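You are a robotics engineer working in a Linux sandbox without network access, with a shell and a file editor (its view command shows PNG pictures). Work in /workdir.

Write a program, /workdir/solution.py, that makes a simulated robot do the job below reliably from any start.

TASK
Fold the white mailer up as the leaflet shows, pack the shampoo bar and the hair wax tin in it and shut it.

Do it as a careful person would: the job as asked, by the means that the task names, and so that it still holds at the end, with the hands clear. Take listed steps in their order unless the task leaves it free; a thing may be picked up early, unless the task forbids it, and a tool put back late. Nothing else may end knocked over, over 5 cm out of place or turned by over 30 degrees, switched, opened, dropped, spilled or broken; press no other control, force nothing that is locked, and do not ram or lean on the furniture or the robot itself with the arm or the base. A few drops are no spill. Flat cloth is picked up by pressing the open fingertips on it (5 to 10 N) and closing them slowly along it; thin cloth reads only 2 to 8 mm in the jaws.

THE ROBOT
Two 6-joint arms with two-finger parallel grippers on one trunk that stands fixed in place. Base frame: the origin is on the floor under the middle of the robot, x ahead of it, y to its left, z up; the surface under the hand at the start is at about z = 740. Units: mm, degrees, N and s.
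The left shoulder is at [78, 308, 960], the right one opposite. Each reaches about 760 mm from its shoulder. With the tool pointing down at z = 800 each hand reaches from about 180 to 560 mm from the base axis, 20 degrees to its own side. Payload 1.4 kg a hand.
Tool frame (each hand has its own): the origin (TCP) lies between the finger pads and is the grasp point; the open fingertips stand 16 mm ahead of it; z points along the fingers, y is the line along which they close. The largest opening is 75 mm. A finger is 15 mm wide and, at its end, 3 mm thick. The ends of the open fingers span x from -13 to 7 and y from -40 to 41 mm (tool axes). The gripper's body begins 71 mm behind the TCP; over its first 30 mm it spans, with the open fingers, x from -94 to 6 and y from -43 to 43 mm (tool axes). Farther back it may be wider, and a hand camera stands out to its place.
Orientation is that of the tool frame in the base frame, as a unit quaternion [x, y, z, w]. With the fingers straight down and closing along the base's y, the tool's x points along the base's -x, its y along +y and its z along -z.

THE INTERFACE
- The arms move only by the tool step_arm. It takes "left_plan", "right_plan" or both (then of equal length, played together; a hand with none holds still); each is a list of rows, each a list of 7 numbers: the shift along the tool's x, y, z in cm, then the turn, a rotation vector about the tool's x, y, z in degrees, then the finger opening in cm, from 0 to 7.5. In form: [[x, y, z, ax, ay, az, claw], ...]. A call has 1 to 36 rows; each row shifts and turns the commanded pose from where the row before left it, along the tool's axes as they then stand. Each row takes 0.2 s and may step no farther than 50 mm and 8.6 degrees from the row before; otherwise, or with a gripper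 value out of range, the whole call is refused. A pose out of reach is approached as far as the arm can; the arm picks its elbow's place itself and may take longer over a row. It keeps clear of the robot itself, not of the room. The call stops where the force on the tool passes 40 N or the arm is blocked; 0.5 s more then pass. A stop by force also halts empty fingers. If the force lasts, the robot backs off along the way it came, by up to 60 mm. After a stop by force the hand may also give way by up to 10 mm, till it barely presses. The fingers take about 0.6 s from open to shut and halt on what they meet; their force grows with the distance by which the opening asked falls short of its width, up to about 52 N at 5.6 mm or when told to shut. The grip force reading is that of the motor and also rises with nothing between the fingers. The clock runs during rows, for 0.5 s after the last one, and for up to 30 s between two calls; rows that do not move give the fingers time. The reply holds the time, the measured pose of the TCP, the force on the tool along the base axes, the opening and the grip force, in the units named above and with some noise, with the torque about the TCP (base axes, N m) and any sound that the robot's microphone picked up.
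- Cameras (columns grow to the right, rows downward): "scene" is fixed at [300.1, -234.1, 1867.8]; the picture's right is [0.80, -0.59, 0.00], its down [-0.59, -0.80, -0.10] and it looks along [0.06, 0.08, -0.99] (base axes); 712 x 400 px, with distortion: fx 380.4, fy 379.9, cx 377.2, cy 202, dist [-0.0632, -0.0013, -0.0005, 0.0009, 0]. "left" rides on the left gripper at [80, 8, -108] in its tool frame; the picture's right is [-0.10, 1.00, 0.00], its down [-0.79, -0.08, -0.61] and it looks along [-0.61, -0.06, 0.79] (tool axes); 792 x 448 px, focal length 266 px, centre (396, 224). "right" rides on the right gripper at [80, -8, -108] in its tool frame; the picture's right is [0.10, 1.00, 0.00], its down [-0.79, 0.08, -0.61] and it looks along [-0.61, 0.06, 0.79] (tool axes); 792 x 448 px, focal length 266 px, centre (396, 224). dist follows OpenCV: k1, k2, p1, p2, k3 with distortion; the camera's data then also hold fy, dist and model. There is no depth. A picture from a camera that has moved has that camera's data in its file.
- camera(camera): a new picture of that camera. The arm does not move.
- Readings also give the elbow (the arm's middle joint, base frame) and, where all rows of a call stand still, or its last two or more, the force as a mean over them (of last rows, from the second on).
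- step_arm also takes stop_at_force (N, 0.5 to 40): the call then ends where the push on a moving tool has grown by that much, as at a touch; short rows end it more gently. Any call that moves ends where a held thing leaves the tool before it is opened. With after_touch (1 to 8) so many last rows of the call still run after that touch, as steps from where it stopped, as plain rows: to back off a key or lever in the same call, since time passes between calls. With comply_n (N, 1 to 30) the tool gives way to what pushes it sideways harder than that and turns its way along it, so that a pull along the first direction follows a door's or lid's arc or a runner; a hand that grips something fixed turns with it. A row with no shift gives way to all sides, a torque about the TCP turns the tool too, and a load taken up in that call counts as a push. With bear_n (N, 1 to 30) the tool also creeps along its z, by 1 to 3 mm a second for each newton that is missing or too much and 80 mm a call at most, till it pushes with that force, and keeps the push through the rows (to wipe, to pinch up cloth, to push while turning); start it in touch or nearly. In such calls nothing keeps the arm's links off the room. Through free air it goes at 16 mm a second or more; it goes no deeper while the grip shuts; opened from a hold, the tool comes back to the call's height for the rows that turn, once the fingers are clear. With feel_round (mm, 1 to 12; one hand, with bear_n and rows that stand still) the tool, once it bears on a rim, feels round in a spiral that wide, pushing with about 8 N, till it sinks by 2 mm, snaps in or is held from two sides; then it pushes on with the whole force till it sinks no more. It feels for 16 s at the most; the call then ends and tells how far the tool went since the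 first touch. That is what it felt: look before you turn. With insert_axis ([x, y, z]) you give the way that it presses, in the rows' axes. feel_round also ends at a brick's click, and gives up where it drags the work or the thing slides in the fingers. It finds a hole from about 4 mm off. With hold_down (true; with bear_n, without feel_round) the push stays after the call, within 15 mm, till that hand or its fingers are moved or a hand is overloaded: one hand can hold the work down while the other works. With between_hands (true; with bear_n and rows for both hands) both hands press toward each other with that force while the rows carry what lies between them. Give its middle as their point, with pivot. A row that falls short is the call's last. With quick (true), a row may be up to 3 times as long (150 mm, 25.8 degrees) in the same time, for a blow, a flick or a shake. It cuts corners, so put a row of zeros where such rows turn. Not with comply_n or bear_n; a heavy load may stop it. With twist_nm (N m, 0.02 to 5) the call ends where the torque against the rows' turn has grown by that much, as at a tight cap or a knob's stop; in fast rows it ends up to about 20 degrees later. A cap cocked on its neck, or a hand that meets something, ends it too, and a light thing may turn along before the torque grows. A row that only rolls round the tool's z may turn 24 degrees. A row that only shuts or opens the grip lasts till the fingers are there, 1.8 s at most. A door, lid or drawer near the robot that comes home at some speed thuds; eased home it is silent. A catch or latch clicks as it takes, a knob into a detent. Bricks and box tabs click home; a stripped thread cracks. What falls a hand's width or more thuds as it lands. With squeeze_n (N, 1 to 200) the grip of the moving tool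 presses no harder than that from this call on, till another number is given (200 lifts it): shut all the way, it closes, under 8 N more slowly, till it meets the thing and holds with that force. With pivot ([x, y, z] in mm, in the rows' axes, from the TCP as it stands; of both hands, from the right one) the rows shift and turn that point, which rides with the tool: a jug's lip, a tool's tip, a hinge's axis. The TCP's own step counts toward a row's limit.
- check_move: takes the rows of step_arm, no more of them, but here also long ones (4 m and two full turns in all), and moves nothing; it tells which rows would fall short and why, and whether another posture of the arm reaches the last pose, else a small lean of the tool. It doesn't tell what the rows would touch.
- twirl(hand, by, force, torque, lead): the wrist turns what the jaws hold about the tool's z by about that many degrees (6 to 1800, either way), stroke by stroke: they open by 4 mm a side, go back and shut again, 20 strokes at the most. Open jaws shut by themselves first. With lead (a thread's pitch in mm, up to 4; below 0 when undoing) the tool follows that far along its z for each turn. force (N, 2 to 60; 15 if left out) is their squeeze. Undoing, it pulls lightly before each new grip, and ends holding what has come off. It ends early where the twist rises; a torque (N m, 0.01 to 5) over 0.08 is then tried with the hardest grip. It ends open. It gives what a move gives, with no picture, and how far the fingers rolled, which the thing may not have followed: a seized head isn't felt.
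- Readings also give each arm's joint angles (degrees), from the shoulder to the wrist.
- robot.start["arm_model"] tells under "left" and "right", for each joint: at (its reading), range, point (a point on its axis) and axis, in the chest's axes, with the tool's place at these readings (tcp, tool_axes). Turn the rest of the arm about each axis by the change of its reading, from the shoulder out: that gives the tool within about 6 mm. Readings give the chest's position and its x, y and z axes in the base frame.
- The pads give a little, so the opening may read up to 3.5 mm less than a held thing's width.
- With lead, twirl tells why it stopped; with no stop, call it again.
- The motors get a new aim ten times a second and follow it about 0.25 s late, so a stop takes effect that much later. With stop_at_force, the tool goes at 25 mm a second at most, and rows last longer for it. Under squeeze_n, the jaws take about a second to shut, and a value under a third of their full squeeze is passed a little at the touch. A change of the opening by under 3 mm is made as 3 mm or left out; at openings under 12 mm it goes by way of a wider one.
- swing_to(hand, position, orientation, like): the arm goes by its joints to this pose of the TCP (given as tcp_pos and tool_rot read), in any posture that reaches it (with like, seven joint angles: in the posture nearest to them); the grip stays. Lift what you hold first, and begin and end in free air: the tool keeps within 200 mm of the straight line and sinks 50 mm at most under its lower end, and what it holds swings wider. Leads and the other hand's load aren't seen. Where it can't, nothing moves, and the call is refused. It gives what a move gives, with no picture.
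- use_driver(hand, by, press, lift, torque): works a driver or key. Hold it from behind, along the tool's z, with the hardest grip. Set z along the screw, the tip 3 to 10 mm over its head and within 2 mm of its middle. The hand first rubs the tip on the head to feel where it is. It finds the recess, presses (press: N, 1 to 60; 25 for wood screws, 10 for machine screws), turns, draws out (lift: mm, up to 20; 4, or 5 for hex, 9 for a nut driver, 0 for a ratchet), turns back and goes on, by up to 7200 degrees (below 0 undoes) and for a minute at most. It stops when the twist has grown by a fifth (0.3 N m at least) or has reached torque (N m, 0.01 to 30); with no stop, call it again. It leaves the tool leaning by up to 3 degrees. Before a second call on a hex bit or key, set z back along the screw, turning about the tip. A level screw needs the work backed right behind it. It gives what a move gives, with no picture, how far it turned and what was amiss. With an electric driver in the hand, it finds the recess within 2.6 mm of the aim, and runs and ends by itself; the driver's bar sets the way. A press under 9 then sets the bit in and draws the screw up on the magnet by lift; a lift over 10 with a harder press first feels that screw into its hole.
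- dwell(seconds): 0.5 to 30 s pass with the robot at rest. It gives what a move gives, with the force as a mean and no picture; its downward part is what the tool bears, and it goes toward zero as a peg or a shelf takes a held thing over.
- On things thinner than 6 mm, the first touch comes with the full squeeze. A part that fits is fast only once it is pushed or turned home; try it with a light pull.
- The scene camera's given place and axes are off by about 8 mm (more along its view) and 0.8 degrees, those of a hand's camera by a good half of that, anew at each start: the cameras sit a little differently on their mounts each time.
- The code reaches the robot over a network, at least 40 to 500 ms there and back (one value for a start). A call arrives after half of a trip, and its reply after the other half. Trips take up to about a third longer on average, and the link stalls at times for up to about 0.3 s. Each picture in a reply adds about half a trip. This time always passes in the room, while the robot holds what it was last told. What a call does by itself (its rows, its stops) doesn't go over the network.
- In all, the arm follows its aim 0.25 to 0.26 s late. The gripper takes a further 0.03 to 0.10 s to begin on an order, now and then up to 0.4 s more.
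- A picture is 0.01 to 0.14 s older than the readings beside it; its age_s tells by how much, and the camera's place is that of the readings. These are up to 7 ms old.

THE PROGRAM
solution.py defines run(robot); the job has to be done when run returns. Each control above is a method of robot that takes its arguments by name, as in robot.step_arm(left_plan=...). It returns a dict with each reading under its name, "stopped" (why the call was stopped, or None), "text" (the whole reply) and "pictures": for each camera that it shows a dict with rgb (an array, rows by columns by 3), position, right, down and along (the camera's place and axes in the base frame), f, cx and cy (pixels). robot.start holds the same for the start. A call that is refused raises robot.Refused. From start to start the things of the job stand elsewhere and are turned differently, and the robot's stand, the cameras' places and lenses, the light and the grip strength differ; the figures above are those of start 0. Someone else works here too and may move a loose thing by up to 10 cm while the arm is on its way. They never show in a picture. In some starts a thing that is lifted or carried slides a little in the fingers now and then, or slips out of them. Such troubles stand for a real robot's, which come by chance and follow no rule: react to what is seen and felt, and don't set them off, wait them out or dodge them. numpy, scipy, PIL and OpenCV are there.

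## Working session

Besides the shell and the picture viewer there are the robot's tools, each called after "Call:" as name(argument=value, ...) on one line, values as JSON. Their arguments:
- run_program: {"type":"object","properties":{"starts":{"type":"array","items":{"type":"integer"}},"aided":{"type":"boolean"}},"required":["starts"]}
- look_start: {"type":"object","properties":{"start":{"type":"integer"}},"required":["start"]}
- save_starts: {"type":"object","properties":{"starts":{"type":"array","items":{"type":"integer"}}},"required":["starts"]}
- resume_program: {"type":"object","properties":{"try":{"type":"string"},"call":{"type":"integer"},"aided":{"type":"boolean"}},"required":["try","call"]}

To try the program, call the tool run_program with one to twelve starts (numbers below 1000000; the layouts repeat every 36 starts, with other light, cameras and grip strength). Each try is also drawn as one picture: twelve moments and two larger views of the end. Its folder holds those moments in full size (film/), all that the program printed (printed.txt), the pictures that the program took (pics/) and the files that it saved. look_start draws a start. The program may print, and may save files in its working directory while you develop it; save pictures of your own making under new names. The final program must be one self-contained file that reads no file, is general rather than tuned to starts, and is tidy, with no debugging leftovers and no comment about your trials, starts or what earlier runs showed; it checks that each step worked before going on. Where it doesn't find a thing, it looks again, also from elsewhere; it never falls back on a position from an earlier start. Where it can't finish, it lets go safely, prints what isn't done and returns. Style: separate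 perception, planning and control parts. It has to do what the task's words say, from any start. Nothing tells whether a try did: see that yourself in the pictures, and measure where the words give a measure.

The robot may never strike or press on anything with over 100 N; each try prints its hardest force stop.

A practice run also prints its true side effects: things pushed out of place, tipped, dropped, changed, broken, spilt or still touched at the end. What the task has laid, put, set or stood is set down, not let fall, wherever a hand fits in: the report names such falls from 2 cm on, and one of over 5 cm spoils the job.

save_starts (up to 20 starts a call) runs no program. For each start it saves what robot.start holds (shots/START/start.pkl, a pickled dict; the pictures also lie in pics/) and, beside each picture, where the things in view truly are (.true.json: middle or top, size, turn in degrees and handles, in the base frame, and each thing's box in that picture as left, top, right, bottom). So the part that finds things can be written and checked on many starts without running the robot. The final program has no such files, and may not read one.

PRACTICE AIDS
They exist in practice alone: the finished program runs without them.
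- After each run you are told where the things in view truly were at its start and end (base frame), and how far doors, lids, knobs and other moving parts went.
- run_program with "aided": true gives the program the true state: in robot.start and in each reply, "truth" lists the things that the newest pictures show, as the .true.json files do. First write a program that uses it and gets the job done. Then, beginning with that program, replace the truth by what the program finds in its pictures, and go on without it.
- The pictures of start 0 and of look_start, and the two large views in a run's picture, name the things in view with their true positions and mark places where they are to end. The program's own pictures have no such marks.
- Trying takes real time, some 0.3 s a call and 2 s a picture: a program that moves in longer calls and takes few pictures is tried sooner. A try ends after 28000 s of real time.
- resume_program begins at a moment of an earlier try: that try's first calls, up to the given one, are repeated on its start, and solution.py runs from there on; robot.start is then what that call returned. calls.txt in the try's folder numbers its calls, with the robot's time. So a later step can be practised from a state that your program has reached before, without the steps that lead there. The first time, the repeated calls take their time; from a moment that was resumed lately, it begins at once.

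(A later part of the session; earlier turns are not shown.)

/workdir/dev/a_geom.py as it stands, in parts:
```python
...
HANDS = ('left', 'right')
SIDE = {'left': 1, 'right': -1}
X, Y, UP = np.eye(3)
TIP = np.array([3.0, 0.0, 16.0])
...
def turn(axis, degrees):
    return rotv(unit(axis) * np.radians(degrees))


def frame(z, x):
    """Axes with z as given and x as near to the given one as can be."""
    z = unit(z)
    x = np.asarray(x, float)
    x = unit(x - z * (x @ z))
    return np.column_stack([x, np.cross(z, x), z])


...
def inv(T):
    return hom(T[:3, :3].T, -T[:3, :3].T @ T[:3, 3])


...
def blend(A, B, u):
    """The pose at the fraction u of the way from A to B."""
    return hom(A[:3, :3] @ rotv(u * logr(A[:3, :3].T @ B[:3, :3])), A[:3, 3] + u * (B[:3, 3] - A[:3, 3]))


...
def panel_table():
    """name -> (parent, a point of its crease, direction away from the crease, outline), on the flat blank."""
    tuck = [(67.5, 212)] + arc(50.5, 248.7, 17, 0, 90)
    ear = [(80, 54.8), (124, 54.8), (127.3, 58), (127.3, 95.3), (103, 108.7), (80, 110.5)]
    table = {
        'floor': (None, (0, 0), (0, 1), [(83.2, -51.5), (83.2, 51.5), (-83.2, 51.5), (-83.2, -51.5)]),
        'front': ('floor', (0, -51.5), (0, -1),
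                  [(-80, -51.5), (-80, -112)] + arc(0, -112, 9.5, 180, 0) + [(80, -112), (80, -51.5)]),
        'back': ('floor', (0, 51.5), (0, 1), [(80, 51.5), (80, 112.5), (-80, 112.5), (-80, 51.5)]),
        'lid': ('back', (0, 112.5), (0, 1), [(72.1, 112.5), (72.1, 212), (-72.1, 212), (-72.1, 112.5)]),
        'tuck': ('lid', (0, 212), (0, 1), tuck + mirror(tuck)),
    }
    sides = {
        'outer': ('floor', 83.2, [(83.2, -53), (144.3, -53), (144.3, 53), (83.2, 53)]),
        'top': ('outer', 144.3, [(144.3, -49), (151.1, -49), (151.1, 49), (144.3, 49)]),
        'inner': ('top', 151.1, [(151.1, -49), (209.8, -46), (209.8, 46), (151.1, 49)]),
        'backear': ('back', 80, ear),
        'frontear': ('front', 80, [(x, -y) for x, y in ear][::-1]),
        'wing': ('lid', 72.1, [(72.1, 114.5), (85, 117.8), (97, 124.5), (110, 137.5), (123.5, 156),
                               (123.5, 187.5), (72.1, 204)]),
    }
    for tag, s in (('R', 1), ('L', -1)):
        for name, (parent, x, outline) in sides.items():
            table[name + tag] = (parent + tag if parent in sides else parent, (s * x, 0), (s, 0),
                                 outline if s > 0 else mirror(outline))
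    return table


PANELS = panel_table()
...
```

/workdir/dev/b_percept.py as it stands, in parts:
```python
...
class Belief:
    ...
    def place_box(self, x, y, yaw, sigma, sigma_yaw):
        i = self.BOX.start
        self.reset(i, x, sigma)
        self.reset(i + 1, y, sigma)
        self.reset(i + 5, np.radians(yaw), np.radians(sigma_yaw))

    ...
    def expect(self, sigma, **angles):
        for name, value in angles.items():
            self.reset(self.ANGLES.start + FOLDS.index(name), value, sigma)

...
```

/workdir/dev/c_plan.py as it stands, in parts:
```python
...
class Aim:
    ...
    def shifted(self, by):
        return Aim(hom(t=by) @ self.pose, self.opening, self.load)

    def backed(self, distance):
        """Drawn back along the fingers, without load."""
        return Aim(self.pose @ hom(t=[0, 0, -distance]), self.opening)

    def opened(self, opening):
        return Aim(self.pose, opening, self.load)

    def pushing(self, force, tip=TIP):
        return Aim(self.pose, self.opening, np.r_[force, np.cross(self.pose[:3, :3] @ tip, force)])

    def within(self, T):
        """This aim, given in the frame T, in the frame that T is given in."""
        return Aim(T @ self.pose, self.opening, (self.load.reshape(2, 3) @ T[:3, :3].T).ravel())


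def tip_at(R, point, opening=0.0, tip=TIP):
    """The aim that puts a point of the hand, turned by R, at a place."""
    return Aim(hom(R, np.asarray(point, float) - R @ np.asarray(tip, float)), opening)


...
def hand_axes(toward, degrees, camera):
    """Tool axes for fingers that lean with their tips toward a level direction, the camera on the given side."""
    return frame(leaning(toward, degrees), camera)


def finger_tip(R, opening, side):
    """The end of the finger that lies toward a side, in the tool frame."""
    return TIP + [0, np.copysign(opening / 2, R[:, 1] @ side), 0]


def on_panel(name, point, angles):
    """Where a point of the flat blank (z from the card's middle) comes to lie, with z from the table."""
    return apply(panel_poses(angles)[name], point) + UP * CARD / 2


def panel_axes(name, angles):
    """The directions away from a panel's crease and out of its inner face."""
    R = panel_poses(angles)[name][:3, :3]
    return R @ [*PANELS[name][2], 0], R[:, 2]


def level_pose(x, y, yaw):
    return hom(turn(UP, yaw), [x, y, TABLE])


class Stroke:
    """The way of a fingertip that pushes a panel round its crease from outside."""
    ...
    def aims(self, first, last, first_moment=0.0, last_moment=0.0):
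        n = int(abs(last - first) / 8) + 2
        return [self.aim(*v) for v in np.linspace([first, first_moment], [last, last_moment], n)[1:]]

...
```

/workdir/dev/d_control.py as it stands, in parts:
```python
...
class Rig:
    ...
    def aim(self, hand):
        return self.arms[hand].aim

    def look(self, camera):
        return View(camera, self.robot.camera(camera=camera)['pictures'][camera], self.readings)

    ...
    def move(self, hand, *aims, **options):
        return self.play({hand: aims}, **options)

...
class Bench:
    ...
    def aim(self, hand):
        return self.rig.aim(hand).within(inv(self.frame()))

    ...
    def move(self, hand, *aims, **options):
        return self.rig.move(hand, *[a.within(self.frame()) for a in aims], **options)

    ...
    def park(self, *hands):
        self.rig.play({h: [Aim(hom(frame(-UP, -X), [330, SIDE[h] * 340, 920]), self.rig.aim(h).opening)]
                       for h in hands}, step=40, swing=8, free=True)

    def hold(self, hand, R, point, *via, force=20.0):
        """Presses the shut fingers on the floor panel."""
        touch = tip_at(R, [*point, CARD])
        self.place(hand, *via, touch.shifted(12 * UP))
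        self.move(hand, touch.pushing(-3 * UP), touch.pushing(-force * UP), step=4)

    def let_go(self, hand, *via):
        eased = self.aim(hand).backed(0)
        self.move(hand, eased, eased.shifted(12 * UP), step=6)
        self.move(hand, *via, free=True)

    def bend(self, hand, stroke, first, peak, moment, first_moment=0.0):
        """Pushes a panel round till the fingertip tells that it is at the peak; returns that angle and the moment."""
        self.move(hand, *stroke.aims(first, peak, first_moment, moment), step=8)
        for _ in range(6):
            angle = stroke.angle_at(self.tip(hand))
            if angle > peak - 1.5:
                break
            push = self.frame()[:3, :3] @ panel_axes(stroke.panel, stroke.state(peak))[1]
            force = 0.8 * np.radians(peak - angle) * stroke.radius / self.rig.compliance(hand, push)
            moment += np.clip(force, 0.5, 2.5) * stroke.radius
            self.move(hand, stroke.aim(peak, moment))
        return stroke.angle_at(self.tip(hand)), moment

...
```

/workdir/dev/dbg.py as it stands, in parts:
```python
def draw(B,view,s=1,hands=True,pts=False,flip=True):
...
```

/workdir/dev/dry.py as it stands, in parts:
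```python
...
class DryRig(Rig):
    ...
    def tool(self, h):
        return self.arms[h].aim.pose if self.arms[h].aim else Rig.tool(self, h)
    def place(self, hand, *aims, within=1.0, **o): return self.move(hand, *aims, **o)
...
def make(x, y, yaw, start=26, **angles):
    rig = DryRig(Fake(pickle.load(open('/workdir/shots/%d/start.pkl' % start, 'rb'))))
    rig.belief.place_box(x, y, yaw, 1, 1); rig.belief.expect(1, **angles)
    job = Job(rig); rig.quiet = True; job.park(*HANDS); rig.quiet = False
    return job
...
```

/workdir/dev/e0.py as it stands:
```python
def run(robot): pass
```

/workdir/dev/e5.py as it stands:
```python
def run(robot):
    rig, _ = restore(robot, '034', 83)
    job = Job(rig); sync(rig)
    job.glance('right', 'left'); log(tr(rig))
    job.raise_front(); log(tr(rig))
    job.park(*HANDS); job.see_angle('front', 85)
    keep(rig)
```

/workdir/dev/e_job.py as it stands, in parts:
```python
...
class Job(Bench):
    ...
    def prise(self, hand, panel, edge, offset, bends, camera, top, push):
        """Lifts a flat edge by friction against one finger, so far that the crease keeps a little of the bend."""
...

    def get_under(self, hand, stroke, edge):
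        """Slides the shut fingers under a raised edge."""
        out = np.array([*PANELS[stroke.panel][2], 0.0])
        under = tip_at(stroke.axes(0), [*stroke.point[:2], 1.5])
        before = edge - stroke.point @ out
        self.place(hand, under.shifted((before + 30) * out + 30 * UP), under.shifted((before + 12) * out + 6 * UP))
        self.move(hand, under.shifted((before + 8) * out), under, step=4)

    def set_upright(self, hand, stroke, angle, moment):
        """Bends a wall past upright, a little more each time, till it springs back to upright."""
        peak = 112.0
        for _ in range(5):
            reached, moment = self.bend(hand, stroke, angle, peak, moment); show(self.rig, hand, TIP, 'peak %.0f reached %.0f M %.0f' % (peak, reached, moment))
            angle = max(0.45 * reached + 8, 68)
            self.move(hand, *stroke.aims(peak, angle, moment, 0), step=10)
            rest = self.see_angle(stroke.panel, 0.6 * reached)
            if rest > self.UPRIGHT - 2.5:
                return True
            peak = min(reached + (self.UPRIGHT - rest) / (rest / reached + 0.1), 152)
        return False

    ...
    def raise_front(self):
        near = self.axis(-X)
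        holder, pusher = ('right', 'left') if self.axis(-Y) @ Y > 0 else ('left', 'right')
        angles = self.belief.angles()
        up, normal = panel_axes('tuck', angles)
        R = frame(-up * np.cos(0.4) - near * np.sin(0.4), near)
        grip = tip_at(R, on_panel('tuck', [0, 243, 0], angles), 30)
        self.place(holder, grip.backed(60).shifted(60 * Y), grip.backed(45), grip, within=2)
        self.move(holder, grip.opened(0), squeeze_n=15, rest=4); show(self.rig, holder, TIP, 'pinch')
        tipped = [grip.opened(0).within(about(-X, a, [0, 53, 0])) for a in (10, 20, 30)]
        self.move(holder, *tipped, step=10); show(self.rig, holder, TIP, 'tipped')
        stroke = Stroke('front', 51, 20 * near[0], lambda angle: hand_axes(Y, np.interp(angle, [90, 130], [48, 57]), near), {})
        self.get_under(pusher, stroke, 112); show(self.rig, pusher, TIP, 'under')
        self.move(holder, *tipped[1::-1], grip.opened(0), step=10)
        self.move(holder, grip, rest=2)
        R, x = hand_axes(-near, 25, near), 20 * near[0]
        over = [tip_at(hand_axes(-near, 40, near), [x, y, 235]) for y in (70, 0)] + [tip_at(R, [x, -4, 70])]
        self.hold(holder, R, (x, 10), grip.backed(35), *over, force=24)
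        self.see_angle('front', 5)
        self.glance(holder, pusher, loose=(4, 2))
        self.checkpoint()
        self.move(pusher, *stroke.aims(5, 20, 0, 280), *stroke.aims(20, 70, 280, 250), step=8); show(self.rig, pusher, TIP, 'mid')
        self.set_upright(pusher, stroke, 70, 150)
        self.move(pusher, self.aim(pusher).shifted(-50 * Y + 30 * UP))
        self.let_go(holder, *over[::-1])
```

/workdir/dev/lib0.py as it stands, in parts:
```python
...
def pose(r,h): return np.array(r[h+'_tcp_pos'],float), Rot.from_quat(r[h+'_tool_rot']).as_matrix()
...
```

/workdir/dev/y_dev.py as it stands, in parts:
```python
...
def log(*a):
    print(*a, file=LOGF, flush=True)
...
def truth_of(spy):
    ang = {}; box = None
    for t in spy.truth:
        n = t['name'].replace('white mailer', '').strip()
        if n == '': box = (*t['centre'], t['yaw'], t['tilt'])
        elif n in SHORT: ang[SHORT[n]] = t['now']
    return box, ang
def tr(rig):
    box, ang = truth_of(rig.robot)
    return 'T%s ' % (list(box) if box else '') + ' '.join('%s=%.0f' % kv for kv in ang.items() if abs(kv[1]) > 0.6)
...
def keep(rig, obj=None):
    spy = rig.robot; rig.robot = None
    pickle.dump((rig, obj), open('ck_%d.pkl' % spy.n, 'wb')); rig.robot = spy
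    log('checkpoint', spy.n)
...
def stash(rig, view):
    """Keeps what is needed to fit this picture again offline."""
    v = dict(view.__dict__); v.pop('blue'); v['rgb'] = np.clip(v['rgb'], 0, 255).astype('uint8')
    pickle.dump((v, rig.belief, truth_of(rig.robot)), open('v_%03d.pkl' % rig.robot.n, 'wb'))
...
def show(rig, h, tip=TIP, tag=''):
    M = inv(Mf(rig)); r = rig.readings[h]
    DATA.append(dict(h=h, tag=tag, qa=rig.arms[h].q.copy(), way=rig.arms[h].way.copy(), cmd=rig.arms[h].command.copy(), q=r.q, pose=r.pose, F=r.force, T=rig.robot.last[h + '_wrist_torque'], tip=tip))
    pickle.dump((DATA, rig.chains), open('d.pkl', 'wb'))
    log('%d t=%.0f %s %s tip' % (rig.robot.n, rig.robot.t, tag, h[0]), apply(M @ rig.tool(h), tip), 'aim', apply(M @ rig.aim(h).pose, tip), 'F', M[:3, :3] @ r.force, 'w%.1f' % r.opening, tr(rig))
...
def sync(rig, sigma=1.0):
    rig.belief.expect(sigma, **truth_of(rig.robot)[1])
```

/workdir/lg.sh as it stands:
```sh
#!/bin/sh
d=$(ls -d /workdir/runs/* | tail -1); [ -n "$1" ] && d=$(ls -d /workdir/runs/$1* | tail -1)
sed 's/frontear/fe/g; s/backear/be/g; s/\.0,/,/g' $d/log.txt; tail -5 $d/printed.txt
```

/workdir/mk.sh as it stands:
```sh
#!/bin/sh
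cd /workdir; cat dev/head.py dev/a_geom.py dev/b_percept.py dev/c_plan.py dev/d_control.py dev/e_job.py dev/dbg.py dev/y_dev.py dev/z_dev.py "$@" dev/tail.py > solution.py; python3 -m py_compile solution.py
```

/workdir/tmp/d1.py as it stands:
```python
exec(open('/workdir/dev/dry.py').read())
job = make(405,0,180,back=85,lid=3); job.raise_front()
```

```bash
cd /workdir; ./lg.sh
```

```text
  fit 84 right share 0.00 B[387.8 -17.8 741.5 yaw -175.1 tilt 0.1] back=84 lid=5 tuck=1 beR=-8 beL=-8
  fit 85 left share 0.42 B[387.8 -17.8 741.5 yaw -175.1 tilt 0.1] back=84 lid=5 tuck=1 beR=-8 beL=-8
T[388, -17, 741, -175, 0] back=84 lid=5 beL=-8 beR=-8 tuck=1
87 t=153 pinch r tip [  1.1  57.4 190.1] aim [ -0.   57.1 192.7] F [ 0.4  0.8 -1.1] w8.0 T[388, -17, 741, -175, 0] tuck=1 lid=5 back=84 beL=-8 beR=-8
88 t=157 tipped r tip [  0.6 152.7 164.5] aim [  0.  152.9 164.9] F [-0.7 -0.7  1.8] w2.7 T[393, -27, 754, -176, 14] tuck=-2 lid=6 back=71
93 t=164 under l tip [  19.2 -101.8    2.1] aim [  20.  -102.5    1.5] F [ 0.8 -0.4  1.3] w0.0 T[393, -27, 754, -176, 14] tuck=-2 lid=6 back=71 beR=-8
  see 100 front 1.0 T[389, -29, 741, -175, 0] front=1 back=84 beR=-8 lid=6 beL=-8
  fit 101 right share 0.00 B[387.8 -17.8 741.5 yaw -175.1 tilt 0.1] front=1 back=84 lid=6 tuck=1 beR=-8 beL=-8
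  fit 102 left share 0.00 B[387.8 -17.8 741.5 yaw -175.1 tilt 0.1] front=1 back=84 lid=6 tuck=1 beR=-8 beL=-8
checkpoint 102
103 t=183 mid l tip [ 16.2 -56.7  64.9] aim [ 20.  -71.8  48.4] F [-4.8 -0.6 -3. ] w0.0 T[389, -29, 741, -175, 0] back=84 front=1 beR=-8 lid=6 beL=-8
104 t=185 peak 112 reached 116 M 150 l tip [ 21.2 -31.1  50.5] aim [ 20.  -35.2  49.9] F [-1.5 -0.8  1.5] w0.0 T[389, -29, 741, -175, 0] back=84 front=1 beR=-8 lid=6 beL=-8
  see 108 front 1.0 T[390, -29, 741, -175, 0] back=84 front=1 beR=-8 lid=6 beL=-8
109 t=191 peak 152 reached 160 M 150 l tip [ 20.8 -10.1  19.2] aim [20.  -7.9 28.1] F [ 1.5 -1.   1.4] w0.0 T[390, -29, 741, -175, 0] front=1 back=84 beR=-8 lid=6 beL=-8
  see 113 front 1.0 T[390, -29, 741, -175, 0] back=84 front=1 beR=-8 lid=6 beL=-8
114 t=197 peak 152 reached 160 M 150 l tip [20.9 -8.7 19.7] aim [20.  -7.9 28.1] F [ 1.8 -2.7  2. ] w0.0 T[390, -29, 741, -175, 0] front=1 back=84 beR=-8 lid=6 beL=-8
  see 118 front 1.0 T[390, -29, 741, -175, 0] back=84 front=1 beR=-8 lid=6 beL=-8
119 t=203 peak 152 reached 161 M 150 l tip [19.8 -9.  19.1] aim [20.  -7.9 28.1] F [ 4.3 -2.3  2.4] w0.0 T[390, -29, 741, -175, 0] front=1 back=84 beR=-8 lid=6 beL=-8
  see 123 front 1.0 T[390, -29, 741, -175, 0] back=84 front=1 beR=-8 lid=6 beL=-8
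124 t=209 peak 152 reached 160 M 150 l tip [20.8 -8.3 19.7] aim [20.  -7.9 28.1] F [ 3.5 -0.9  4.6] w0.0 T[390, -29, 741, -175, 0] front=1 back=84 beR=-8 lid=6 beL=-8
  see 128 front 1.0 T[390, -29, 741, -175, 0] back=84 front=1 beR=-8 lid=6 beL=-8
T[390, -29, 741, -175, 0] tuck=-1 front=1 lid=6 back=84 beR=-8
  see 135 front 1.0 T[390, -29, 741, -175, 0] tuck=-1 lid=6 beR=-8 back=84 front=1 beL=-8
checkpoint 135
```

View /workdir/tmp/a.png

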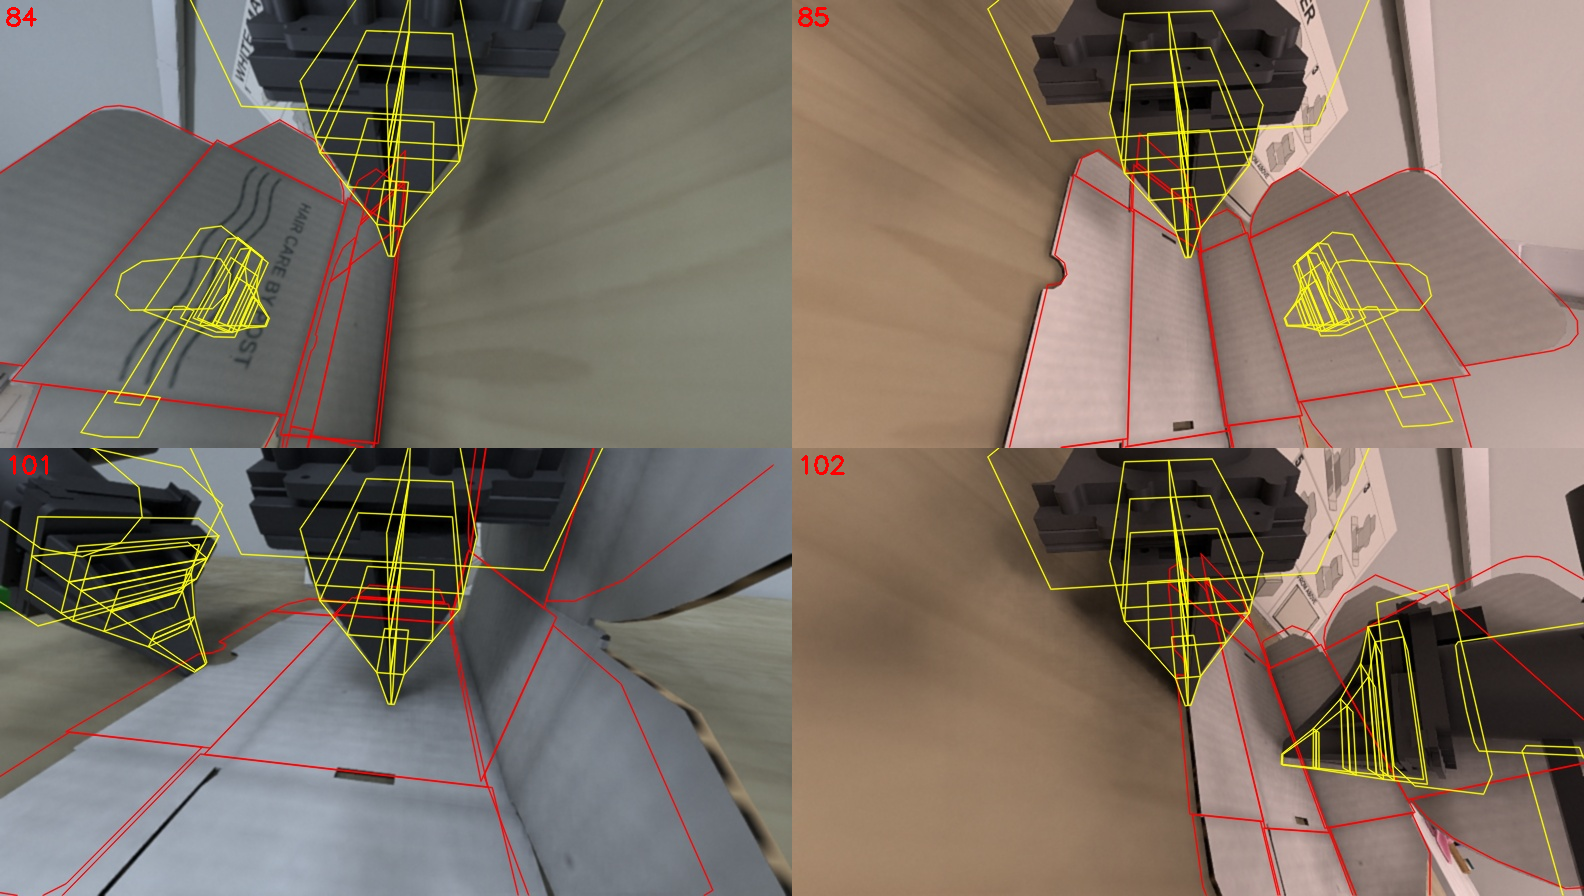

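```bash
cd /workdir; cat > dev/z_dev.py <<'E'

def _see_angle(self, panel, expected):
    rig = self.rig
    rig.belief.expect(8, **{panel: expected})
    for cam in ('left', 'right', 'scene')[:CAMS[0]]:
        v = rig.look(cam); stash(rig, v)
    sync(rig); true_place(rig); a = truth_of(rig.robot)[1].get(panel, expected)
    log('  see', rig.robot.n, panel, '%.1f' % a, tr(rig))
    return a
CAMS = [3]
Job.see_angle = _see_angle
Job.checkpoint = lambda self: keep(self.rig)
def true_place(rig, s=1.0):
    m = truth_of(rig.robot)[0]
    if m: rig.belief.place_box(m[0], m[1], m[3], s, s / 2)
def _glance(self, *cams, loose=(1, 0.5), **k):
    for c in cams:
        v = self.rig.look(c); stash(self.rig, v)
        true_place(self.rig); sync(self.rig)
        cv2.imwrite('o_%03d.jpg' % self.rig.robot.n, draw(self.belief, v))
    log('  glance', self.rig.robot.n, tr(self.rig))
Job.glance = _glance
E
python3 - <<'E'
s=open('dev/e_job.py').read()
s=s.replace("""        self.get_under(pusher, stroke, 112); show(self.rig, pusher, TIP, 'under')
""","""        self.glance(pusher)
        self.get_under(pusher, stroke, 112, 8); show(self.rig, pusher, TIP, 'under')
""")
s=s.replace("def get_under(self, hand, stroke, edge):","def get_under(self, hand, stroke, edge, deeper=0):")
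s=s.replace("""self.move(hand, under.shifted((before + 8) * out), under, step=4)""","""self.move(hand, under.shifted((before + 8) * out), under.shifted(-deeper * out), step=4)""")
open('dev/e_job.py','w').write(s)
E
./mk.sh dev/e5.py
```

```text
(no output)
```

Call:
resume_program(try="034_start26", call=83, aided=true)

```text
start 26: the program ran to its end; ended at 254 s after 65 calls; force stops 1, the hardest at 40 N; side effects: none; picture: runs/037_start26/film.png
truly, at the start (base frame, mm): white mailer middle [343.0, -45.0, 741.0], turned -167.0 degrees; shampoo bar middle [443.0, 338.0, 750.0], turned 104.0 degrees; white mailer inside top [344.0, -49.0, 743.0], turned -167.0 degrees; hair wax tin middle [366.0, -389.0, 749.0], turned 51.0 degrees; white mailer front wall middle [325.0, 35.0, 741.0], turned to 0.0 degrees (shut 90.0, open 0.0); white mailer left front ear middle [425.0, 56.0, 741.0], turned to -0.0 degrees (shut 90.0, open 0.0); white mailer right front ear middle [225.0, 12.0, 741.0], turned to -0.0 degrees (shut 90.0, open 0.0); white mailer lid middle [378.0, -203.0, 741.0], turned to -0.0 degrees (shut 90.0, open 0.0); white mailer right lid wing middle [286.0, -224.0, 741.0], turned to 0.0 degrees (shut 90.0, open 0.0); white mailer tuck flap middle [395.0, -278.0, 741.0], turned to -0.0 degrees (shut 90.0, open 0.0); white mailer back wall middle [361.0, -125.0, 741.0], turned to -0.0 degrees (shut 90.0, open 0.0); white mailer right back ear middle [260.0, -146.0, 741.0], turned to 0.0 degrees (shut 90.0, open 0.0); white mailer left outer wall middle [454.0, -20.0, 741.0], turned to -0.0 degrees (shut 90.0, open 0.0); white mailer right outer wall middle [232.0, -69.0, 741.0], turned to -0.0 degrees (shut 90.0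, open 0.0); white mailer left lid wing middle [470.0, -183.0, 741.0], turned to 0.0 degrees (shut 90.0, open 0.0); white mailer left wall top middle [487.0, -13.0, 741.0], turned to -0.0 degrees (shut 90.0, open 0.0)
truly, at the end (base frame, mm): white mailer middle [395.0, -39.0, 741.0], turned 180.0 degrees; shampoo bar middle [443.0, 338.0, 750.0], turned 104.0 degrees; white mailer inside top [395.0, -43.0, 743.0], turned 180.0 degrees; hair wax tin middle [366.0, -389.0, 749.0], turned 51.0 degrees; white mailer tuck flap middle [395.0, -103.0, 928.0], turned to -0.2 degrees (shut 90.0, open 0.0); white mailer lid middle [395.0, -101.0, 852.0], turned to 7.1 degrees (shut 90.0, open 0.0); white mailer right lid wing middle [301.0, -101.0, 852.0], turned to -0.0 degrees (shut 90.0, open 0.0); white mailer left lid wing middle [489.0, -101.0, 852.0], turned to -0.0 degrees (shut 90.0, open 0.0); white mailer back wall middle [395.0, -95.0, 772.0], turned to 81.6 degrees (shut 90.0, open 0.0); white mailer right back ear middle [293.0, -98.0, 770.0], turned to -8.0 degrees (shut 90.0, open 0.0); white mailer left back ear middle [497.0, -99.0, 770.0], turned to -8.0 degrees (shut 90.0, open 0.0); white mailer right outer wall middle [281.0, -39.0, 742.0], turned to 0.0 degrees (shut 90.0, open 0.0); white mailer right front ear middle [293.0, 29.0, 765.0], turned to -1.3 degrees (shut 90.0, open 0.0); white mailer right wall top middle [248.0, -39.0, 742.0], turned to -0.0 degrees (shut 90.0, open 0.0); white mailer front wall middle [396.0, 29.0, 767.0], turned to 56.3 degrees (shut 90.0, open 0.0); white mailer right inner wall middle [215.0, -38.0, 742.0], turned to -0.0 degrees (shut 90.0, open 0.0)
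truly, parts that move: white mailer front wall turns from 90 (shut) to 0 (open) degrees: 0 at the start, 0 to 135.9 on the way, 56.3 at the end; white mailer left front ear turns from 90 (shut) to 0 (open) degrees: -0 at the start, -2.4 to -0 on the way, -1.3 at the end; white mailer right front ear turns from 90 (shut) to 0 (open) degrees: -0 at the start, -2.4 to -0 on the way, -1.3 at the end; white mailer lid turns from 90 (shut) to 0 (open) degrees: -0 at the start, -0 to 7.1 on the way, 7.1 at the end; white mailer right lid wing turns from 90 (shut) to 0 (open) degrees: 0 at the start, 0 to 0 on the way, -0 at the end; white mailer tuck flap turns from 90 (shut) to 0 (open) degrees: -0 at the start, -1.6 to 0.9 on the way, -0.2 at the end; white mailer back wall turns from 90 (shut) to 0 (open) degrees: -0 at the start, -0 to 92.1 on the way, 81.6 at the end; white mailer right back ear turns from 90 (shut) to 0 (open) degrees: 0 at the start, -8 to 0 on the way, -8 at the end
```

```bash
cd /workdir; ./lg.sh
```

```text
  glance 85 T[388, -17, 741, -175, 0] back=84 lid=5 beL=-8 beR=-8 tuck=1
T[388, -17, 741, -175, 0] back=84 lid=5 beL=-8 beR=-8 tuck=1
87 t=153 pinch r tip [  1.   57.1 190.7] aim [  0.   57.1 192.7] F [0.8 1.7 1.3] w8.0 T[388, -17, 741, -175, 0] tuck=1 lid=5 back=84 beL=-8 beR=-8
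88 t=156 tipped r tip [  0.2 152.5 165.6] aim [ -0.  152.9 164.9] F [-0.8 -0.1  2.8] w2.7 T[393, -26, 754, -176, 14] tuck=-2 lid=6 back=71
  glance 89 T[393, -26, 754, -176, 14] tuck=-2 lid=6 back=71
94 t=164 under l tip [ 19.4 -93.6   2. ] aim [ 20.  -94.5   1.5] F [ 1.3 -0.5  0.5] w0.0 T[393, -26, 754, -176, 14] tuck=-2 lid=6 back=71
  see 101 front 15.0 T[396, -32, 741, -177, 0] front=15 back=82 outerR=1 beR=-8 lid=7 beL=-8
  glance 103 T[396, -32, 741, -177, 0] front=15 back=82 outerR=1 beR=-8 lid=7 beL=-8
checkpoint 103
104 t=183 mid l tip [ 21.6 -69.6  47. ] aim [ 20.  -71.8  48.4] F [-1.8 -4.2 -5.2] w0.0 T[396, -32, 741, -177, 0] front=69 back=82 outerR=1 beR=-8 lid=7 beL=-8
105 t=185 peak 112 reached 111 M 150 l tip [ 21.8 -36.5  48.2] aim [ 20.  -35.2  49.9] F [ 1.  -3.8  2.2] w0.0 T[396, -32, 741, -177, 0] front=107 back=82 outerR=1 beR=-8 lid=7 beL=-8
  see 109 front 66.1 T[396, -32, 741, -177, 0] front=66 back=82 outerR=1 beR=-8 lid=7 beL=-8
116 t=196 peak 140 reached 137 M 562 l tip [ 20.4 -17.8  36.4] aim [ 20.  -14.5  36.7] F [  1.2 -10.3  11.2] w0.0 T[396, -32, 741, -177, 0] front=132 back=82 beR=-8 lid=7 beL=-8
  see 120 front 78.4 T[396, -32, 741, -177, 0] front=78 back=82 beR=-8 lid=7 beL=-8
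127 t=210 peak 149 reached 143 M 1292 l tip [21.3 -9.9 36.7] aim [20.  -9.5 30.5] F [  4.3 -16.8  21.1] w0.0 T[396, -33, 741, -177, 0] front=136 back=82 feR=-2 beR=-8 lid=7 feL=-2 beL=-8
  see 131 front 69.2 T[396, -33, 741, -177, 0] front=69 back=82 beR=-8 feR=-1 lid=7 feL=-1 beL=-8
132 t=222 peak 152 reached 186 M 1292 l tip [ 18.5 -18.   -0.2] aim [20.  -7.9 28.1] F [ 10.9 -12.   23.2] w0.0 T[396, -35, 741, -178, 0] front=34 back=82 beR=-8 feR=-1 lid=7 feL=-1 beL=-8
  see 136 front 57.3 T[396, -35, 741, -178, 0] front=57 back=82 beR=-8 feR=-1 lid=7 feL=-1 beL=-8
  !! STOP 137 stopped in row 19 (left hand): the force on the tool passed its limit at 40 N (the readings are from after the stop); the commanded pose is now the measured one []
137 t=232 peak 152 reached 170 M 1292 l tip [ 27.7 -15.7  10.1] aim [ 27.7 -15.7  10.1] F [-4.2  2.3 -3.3] w0.0 T[395, -36, 741, -178, 0] front=40 back=82 feR=-1 beR=-8 lid=7 feL=-1 beL=-8
  see 141 front 56.3 T[395, -39, 741, 180, 0] front=56 back=82 feR=-1 beR=-8 lid=7 feL=-1 beL=-8
T[395, -39, 741, 180, 0] front=56 feR=-1 feL=-1 lid=7 back=82 beR=-8
  see 148 front 56.3 T[395, -39, 741, 180, 0] lid=7 back=82 beR=-8 beL=-8 feR=-1 front=56
checkpoint 148
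```

```bash
cd /workdir; python3 - <<'E'
s=open('dev/e_job.py').read()
a=s.index("        stroke = Stroke('front', 51")
s=s[:a]+'''        stroke = Stroke('front', 44, 20 * near[0], lambda angle: hand_axes(Y, np.interp(angle, [90, 130], [48, 57]), near), {})
        self.glance(pusher)
        self.get_under(pusher, stroke, 112); show(self.rig, pusher, TIP, 'under')
        self.move(holder, *tipped[1::-1], grip.opened(0), step=10)
        self.move(holder, grip, rest=2)
        self.glance(pusher)
        R, x = turn(X, 8) @ hand_axes(-near, 25, near), 20 * near[0]
        over = [tip_at(hand_axes(-near, 40, near), [x, y, 235]) for y in (70, 0)] + [tip_at(R, [x, 8, 70])]
        self.hold(holder, R, (x, 22), grip.backed(35), *over, force=24)
        self.glance(holder, pusher, loose=(4, 2))
        self.checkpoint()
        self.move(pusher, *stroke.aims(20, 70, 280, 250), step=8); show(self.rig, pusher, TIP, 'mid')
        self.set_upright(pusher, stroke, 70, 150)
        self.move(pusher, self.aim(pusher).shifted(-50 * Y + 30 * UP))
        self.let_go(holder, *over[::-1])
'''
open('dev/e_job.py','w').write(s)
s=open('dev/d_control.py').read()
s=s.replace("            if angle > peak - 1.5:\n","            if angle > peak - 1.5 or moment > 15 * stroke.radius:\n")
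open('dev/d_control.py','w').write(s)
E
./mk.sh dev/e0.py; python3 tmp/d1.py; ./mk.sh dev/e5.py
```

```text
raise_front/hold:914   margin 29 r j4@0 | r:body-lid 2@4
raise_front/hold:915   margin 59 r j4@1 | r:body-lid 1@0
raise_front:1048       margin 36 l j5@0 | r:body-lid 1@0
set_upright/bend:924   margin 38 l j5@5 | r:body-lid 1@0
raise_front/set_upright:998 margin 39 l j5@0 | r:body-lid 1@0
set_upright/bend:924   margin 36 l j5@7 | r:body-lid 1@0 r:f2-front 5@8 r:body-front 5@4
raise_front/set_upright:998 margin 36 l j5@0 | r:body-lid 1@0 r:body-front 5@3 r:f2-front 6@0
set_upright/bend:924   margin 36 l j5@7 | r:body-lid 1@0 r:f1-front 4@9 r:f2-front 5@8 r:body-front 6@4
raise_front/set_upright:998 margin 36 l j5@0 | r:body-lid 1@0 r:f2-front 5@0
raise_front/let_go:919 margin 59 r j4@1 | r:body-lid 1@0
```

Call:
resume_program(try="034_start26", call=83, aided=true)

```text
start 26: the program ran to its end; ended at 226 s after 52 calls; force stops 0; side effects: none; picture: runs/038_start26/film.png
truly, at the start (base frame, mm): white mailer middle [343.0, -45.0, 741.0], turned -167.0 degrees; shampoo bar middle [443.0, 338.0, 750.0], turned 104.0 degrees; white mailer inside top [344.0, -49.0, 743.0], turned -167.0 degrees; hair wax tin middle [366.0, -389.0, 749.0], turned 51.0 degrees; white mailer front wall middle [325.0, 35.0, 741.0], turned to 0.0 degrees (shut 90.0, open 0.0); white mailer left front ear middle [425.0, 56.0, 741.0], turned to -0.0 degrees (shut 90.0, open 0.0); white mailer right front ear middle [225.0, 12.0, 741.0], turned to -0.0 degrees (shut 90.0, open 0.0); white mailer lid middle [378.0, -203.0, 741.0], turned to -0.0 degrees (shut 90.0, open 0.0); white mailer right lid wing middle [286.0, -224.0, 741.0], turned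 to 0.0 degrees (shut 90.0, open 0.0); white mailer tuck flap middle [395.0, -278.0, 741.0], turned to -0.0 degrees (shut 90.0, open 0.0); white mailer back wall middle [361.0, -125.0, 741.0], turned to -0.0 degrees (shut 90.0, open 0.0); white mailer right back ear middle [260.0, -146.0, 741.0], turned to 0.0 degrees (shut 90.0, open 0.0); white mailer left outer wall middle [454.0, -20.0, 741.0], turned to -0.0 degrees (shut 90.0, open 0.0); white mailer right outer wall middle [232.0, -69.0, 741.0], turned to -0.0 degrees (shut 90.0, open 0.0); white mailer left lid wing middle [470.0, -183.0, 741.0], turned to 0.0 degrees (shut 90.0, open 0.0); white mailer left wall top middle [487.0, -13.0, 741.0], turned to -0.0 degrees (shut 90.0, open 0.0)
truly, at the end (base frame, mm): white mailer middle [395.0, -31.0, 741.0], turned -175.0 degrees; shampoo bar middle [443.0, 338.0, 750.0], turned 104.0 degrees; white mailer inside top [395.0, -35.0, 743.0], turned -175.0 degrees; hair wax tin middle [366.0, -389.0, 749.0], turned 51.0 degrees; white mailer right lid wing middle [306.0, -98.0, 852.0], turned to -0.0 degrees (shut 90.0, open 0.0); white mailer tuck flap middle [400.0, -92.0, 929.0], turned to 0.1 degrees (shut 90.0, open 0.0); white mailer lid middle [400.0, -91.0, 852.0], turned to 6.8 degrees (shut 90.0, open 0.0); white mailer right back ear middle [298.0, -97.0, 770.0], turned to -8.0 degrees (shut 90.0, open 0.0); white mailer back wall middle [399.0, -86.0, 772.0], turned to 82.3 degrees (shut 90.0, open 0.0); white mailer left lid wing middle [494.0, -83.0, 852.0], turned to -0.0 degrees (shut 90.0, open 0.0); white mailer left back ear middle [502.0, -81.0, 770.0], turned to -8.0 degrees (shut 90.0, open 0.0); white mailer right outer wall middle [281.0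, -40.0, 742.0], turned to 0.1 degrees (shut 90.0, open 0.0); white mailer front wall middle [390.0, 23.0, 772.0], turned to 85.0 degrees (shut 90.0, open 0.0); white mailer right front ear middle [288.0, 18.0, 770.0], turned to -8.9 degrees (shut 90.0, open 0.0); white mailer right wall top middle [248.0, -43.0, 742.0], turned to -0.0 degrees (shut 90.0, open 0.0); white mailer right inner wall middle [215.0, -45.0, 742.0], turned to -0.0 degrees (shut 90.0, open 0.0)
truly, parts that move: white mailer front wall turns from 90 (shut) to 0 (open) degrees: 0 at the start, 0 to 145.4 on the way, 85 at the end; white mailer left front ear turns from 90 (shut) to 0 (open) degrees: -0 at the start, -24.1 to -0 on the way, -8.9 at the end; white mailer right front ear turns from 90 (shut) to 0 (open) degrees: -0 at the start, -24.1 to -0 on the way, -8.9 at the end; white mailer lid turns from 90 (shut) to 0 (open) degrees: -0 at the start, -0 to 6.8 on the way, 6.8 at the end; white mailer right lid wing turns from 90 (shut) to 0 (open) degrees: 0 at the start, 0 to 0 on the way, -0 at the end; white mailer tuck flap turns from 90 (shut) to 0 (open) degrees: -0 at the start, -1.3 to 0.9 on the way, 0.1 at the end; white mailer back wall turns from 90 (shut) to 0 (open) degrees: -0 at the start, -0 to 90.4 on the way, 82.3 at the end; white mailer right back ear turns from 90 (shut) to 0 (open) degrees: 0 at the start, -8 to 0 on the way, -8 at the end
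```

```bash
cd /workdir; ./lg.sh
```

```text
  glance 85 T[388, -17, 741, -175, 0] back=84 lid=5 beL=-8 beR=-8 tuck=1
T[388, -17, 741, -175, 0] back=84 lid=5 beL=-8 beR=-8 tuck=1
87 t=153 pinch r tip [  0.5  58.  191.1] aim [  0.   57.1 192.7] F [-0.2 -0.7  0.8] w2.7 T[388, -17, 742, -175, 0] tuck=1 lid=6 back=84 beL=-8 beR=-8
88 t=157 tipped r tip [  0.3 151.6 164.8] aim [ -0.  152.9 164.9] F [1.2 0.1 0.5] w2.7 T[391, -25, 755, -175, 15] tuck=-1 lid=6 back=71
  glance 89 T[391, -25, 755, -175, 15] tuck=-1 lid=6 back=71
93 t=164 under l tip [ 19.3 -96.2   0.7] aim [ 20.  -95.5   1.5] F [ 1.4 -0.5  1.3] w0.0 T[391, -24, 755, -175, 15] tuck=-1 lid=6 back=71
  glance 96 T[395, -30, 747, -175, 6] lid=7 back=88 beR=-8
  glance 100 T[395, -30, 741, -175, 0] front=14 back=82 beR=-8 outerR=1 lid=7 beL=-8
checkpoint 100
101 t=181 mid l tip [ 22.2 -67.   42.6] aim [ 20.  -69.4  41.8] F [ 0.4 -3.9 -4.7] w0.0 T[395, -30, 741, -175, 0] front=70 back=82 beR=-8 outerR=1 lid=7 beL=-8
103 t=185 peak 112 reached 113 M 233 l tip [ 24.1 -38.7  38.9] aim [ 20.  -37.8  43.4] F [ 1.7 -4.8  2.3] w0.0 T[395, -30, 741, -175, 0] front=108 back=82 beR=-8 outerR=1 lid=7 beL=-8
  see 107 front 66.9 T[395, -30, 741, -175, 0] front=67 back=82 beR=-8 outerR=1 lid=7 beL=-8
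108 t=190 peak 140 reached 142 M 233 l tip [ 21.7 -22.9  27. ] aim [ 20.  -19.5  31.8] F [-0.7 -5.6  2.5] w0.0 T[395, -30, 741, -175, 0] front=136 back=82 beR=-8 feR=-3 lid=7 feL=-3 beL=-8
  see 112 front 71.6 T[395, -30, 741, -175, 0] front=72 back=82 beR=-8 feR=-1 lid=7 feL=-1 beL=-8
118 t=201 peak 152 reached 151 M 428 l tip [ 21.8 -17.2  23.8] aim [ 20.  -14.1  24.8] F [-1.3 -7.   9.4] w0.0 T[395, -30, 741, -175, 0] front=144 back=82 feR=-21 beR=-8 lid=7 feL=-21 beL=-8
  see 122 front 83.4 T[395, -31, 741, -175, 0] front=83 back=82 beR=-8 feR=-7 lid=7 feL=-7 beL=-8
124 t=209 peak 152 reached 151 M 454 l tip [ 22.3 -15.7  24.5] aim [ 20.  -14.1  24.8] F [-1.1 -6.8  9.4] w0.0 T[395, -31, 741, -175, 0] front=145 back=82 feR=-24 beR=-8 lid=7 feL=-24 beL=-8
  see 128 front 85.0 T[395, -31, 741, -175, 0] front=85 back=82 beR=-8 feR=-9 lid=7 feL=-9 beL=-8
T[395, -31, 741, -175, 0] front=85 feR=-9 lid=7 feL=-9 back=82 beR=-8
  see 135 front 85.0 T[395, -31, 741, -175, 0] lid=7 beR=-8 back=82 beL=-8 front=85 feR=-9
checkpoint 135
```

```bash
cd /workdir; cat >> dev/e_job.py <<'E'

    def turn_to(self, hand, goal):
        """Takes the front wall between the fingers and slides the mailer to a pose."""
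        now, angles = self.frame(), self.belief.angles()
        s = -SIDE[hand]
        grip = tip_at(frame(-panel_axes('front', angles)[0], s * X), on_panel('front', [s * 25, -88, 0], angles), 30)
        self.place(hand, grip.backed(110), grip.backed(40), grip, step=30, within=2)
        self.move(hand, grip.opened(0), squeeze_n=25, rest=4)
        held = inv(self.rig.tool(hand)) @ now
        self.rig.move(hand, *[grip.opened(0).within(blend(now, goal, u)) for u in np.linspace(0, 1, 9)[1:]], step=12, swing=5)
        T = self.rig.tool(hand) @ held
        self.belief.place_box(T[0, 3], T[1, 3], np.degrees(np.arctan2(T[1, 0], T[0, 0])), 3, 2)
        self.move(hand, self.aim(hand).opened(30), rest=2)
        self.move(hand, self.aim(hand).backed(60), free=True)

    def beside(self, out):
        """Tool axes of a hand that works in the box from its own side, clear of the lid."""
        return turn(Y, 17 * out[0]) @ hand_axes(Y, 28, -Y)

    def fold_ear(self, hand, ear, out, peak=135):
        angles = self.belief.angles()
        end = np.sign(PANELS[ear][3][0][1])
        axes = lambda angle: hand_axes(turn(UP, -out[0] * np.interp(angle, [20, 130], [0, 25 if end > 0 else 5])) @ -out, 28, -out)
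        stroke = Stroke(ear, 36, end * (51.5 + 13), axes, angles)
        first = stroke.aim(angles[ear]).shifted(8 * end * Y)
        self.place(hand, first.shifted(40 * out + 75 * UP), first.shifted(20 * out + 5 * UP), first, step=30, within=2)
        self.move(hand, *stroke.aims(angles[ear], 20, 0, 90), step=8); show(self.rig, hand, TIP, 'ear20')
        self.move(hand, *stroke.aims(20, 70, 90, 90), step=8); show(self.rig, hand, TIP, 'ear70')
        reached, moment = self.bend(hand, stroke, 70, peak, 70, 90); show(self.rig, hand, TIP, 'reached %.0f M %.0f' % (reached, moment))
        self.move(hand, *stroke.aims(peak, 100, moment, 0), step=10)
        away = self.aim(hand).backed(0)
        self.belief.expect(5, **{ear: 75})
        self.move(hand, away.shifted(25 * out + 8 * -end * Y), away.shifted(60 * out + 8 * -end * Y + 10 * UP), free=True)
        self.see_angle(ear, 75)

    def roll_side(self, hand, tag, out):
        outer, top, inner = (name + tag for name in ('outer', 'top', 'inner'))
        self.prise(hand, outer, 209.8, 0, {top: 6, inner: 6}, -Y, 20, 4)
        self.see_angle(outer, 3)
        self.checkpoint()
        axes = lambda angle: turn(Y, out[0] * np.interp(angle, [20, 90], [46, 20])) @ hand_axes(Y, np.interp(angle, [20, 90], [0, 28]), -Y)
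        far = Stroke(outer, 112, 0, axes, {})
        self.get_under(hand, far, 209.8)
        self.move(hand, *far.aims(3, 20, 0, 200), *far.aims(20, 60, 200, 200), step=12); show(self.rig, hand, TIP, 'o60')
        self.move(hand, *far.aims(60, 95, 200, 200), step=12); show(self.rig, hand, TIP, 'o95')
        self.checkpoint()

        def rolled(angle, moment):
            state = {outer: 90, top: angle / 2, inner: angle / 2}
            point = on_panel(inner, out * (151.1 + 42) - 2 * UP, state)
            R = turn(Y, out[0] * np.interp(angle, [20, 90], [20, 0])) @ hand_axes(Y, 28, -Y)
            opening = (86 - point @ out) * np.interp(angle, [45, 85], [0, 1])
            tip = finger_tip(R, opening, -out)
            aim = tip_at(R, point, opening, tip)
            aim = aim.pushing(panel_axes(inner, state)[1] * moment / 45, tip)
            aim.state = state
            return aim

        for a in (45, 90, 120, 150, 165):
            self.move(hand, *[rolled(b, 200 * np.interp(b, [100, 150], [1, 0])) for b in (a - 15, a)], step=6)
            show(self.rig, hand, finger_tip(self.aim(hand).pose[:3, :3], self.aim(hand).opening, -out), 'roll %d' % a)
            self.glance(HANDS[HANDS.index(hand) - 1])
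        shut = tip_at(hand_axes(Y, 28, -Y), 80 * out + 18 * UP)
        self.move(hand, shut, squeeze_n=20, rest=6); show(self.rig, hand, TIP, 'shut'); log(self.rig.robot.last['text'][-300:])
        self.move(hand, shut.opened(40), rest=2)
        self.move(hand, shut.opened(40).backed(75), free=True)
        self.see_angle(inner, 90)

    def fold_side(self, hand):
        holder = HANDS[HANDS.index(hand) - 1]
        tag, out = ('R', X) if hand == 'right' else ('L', -X)
        R = self.beside(-out)
        self.hold(holder, R, -28 * out[:2], tip_at(R, -60 * out - 40 * Y + 130 * UP), tip_at(R, -40 * out - 10 * Y + 70 * UP), force=22)
        self.glance(holder)
        self.checkpoint()
        for ear in ('backear', 'frontear'):
            self.fold_ear(hand, ear + tag, out)
        self.checkpoint()
        self.roll_side(hand, tag, out)
        self.let_go(holder, tip_at(R, -40 * out - 10 * Y + 70 * UP), tip_at(R, -60 * out - 40 * Y + 130 * UP))
E
./mk.sh dev/e0.py; cat > tmp/d2.py <<'E'
exec(open('/workdir/dev/dry.py').read())
job = make(395,-31,-175,back=83,lid=6,front=85,backearL=-8,backearR=-8,frontearL=-8,frontearR=-8)
job.rig.robot.last={'text':''}
job.turn_to('right', level_pose(410,0,-90)); job.park('right')
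job.fold_side('right')
E
time python3 tmp/d2.py
```

```text
turn_to:1058           margin -39 r j4@0 | r:f2-tuck -9@0 r:f3-tuck 4@0
turn_to:1061           margin 24 r j4@0 | r:stalk-tuck -13@6 r:cam-lid -7@6 r:cam-tuck -7@7 r:f0-front -4@1 r:cam-wingR 1@6 r:f1-front 2@4
fold_side/fold_ear:1077 margin 19 r j6@2 | r:f1-backearR -3@2
fold_side/fold_ear:1078 margin 19 r j6@3 | r:f0-backearR -4@2
fold_side/fold_ear:1079 margin 14 r j6@6 | 
fold_ear/bend:924      margin 7 r j6@8 | r:body-wingR 4@8
fold_side/fold_ear:1081 margin 8 r j6@0 | 
fold_side/fold_ear:1084 margin 14 r j6@0 | 
fold_side/fold_ear:1077 margin 15 r j6@2 | r:f1-frontearR -2@2
fold_side/fold_ear:1078 margin 15 r j6@3 | r:f0-frontearR -4@1
fold_side/fold_ear:1079 margin 13 r j6@6 | 
fold_ear/bend:924      margin 6 r j6@8 | 
fold_side/fold_ear:1081 margin 7 r j6@0 | 
fold_side/fold_ear:1084 margin 15 r j6@0 | 
roll_side/prise:981    margin 31 r j4@7 | r:wrist-wingR -18@6 r:f4-wingR -17@5 r:body-wingR -17@7 r:rod-tuck 4@7
roll_side/prise:982    margin 34 r j4@0 | r:wrist-wingR -18@0 r:f4-wingR -17@1 r:body-wingR -11@2
fold_side/roll_side:1111 margin 63 r j3@1 | r:f1-frontearR -2@1 r:f1-topR 1@0 r:f1-outerR 1@1
fold_side/roll_side:1111 margin 62 r j3@1 | r:f1-frontearR -5@1 r:f1-outerR 1@1 r:f1-topR 1@1
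fold_side/roll_side:1115 margin 61 r j3@0 | r:f1-frontearR -4@0 r:f1-backearR 6@0
real	0m21.780s
user	0m21.696s
sys	0m0.156s
```

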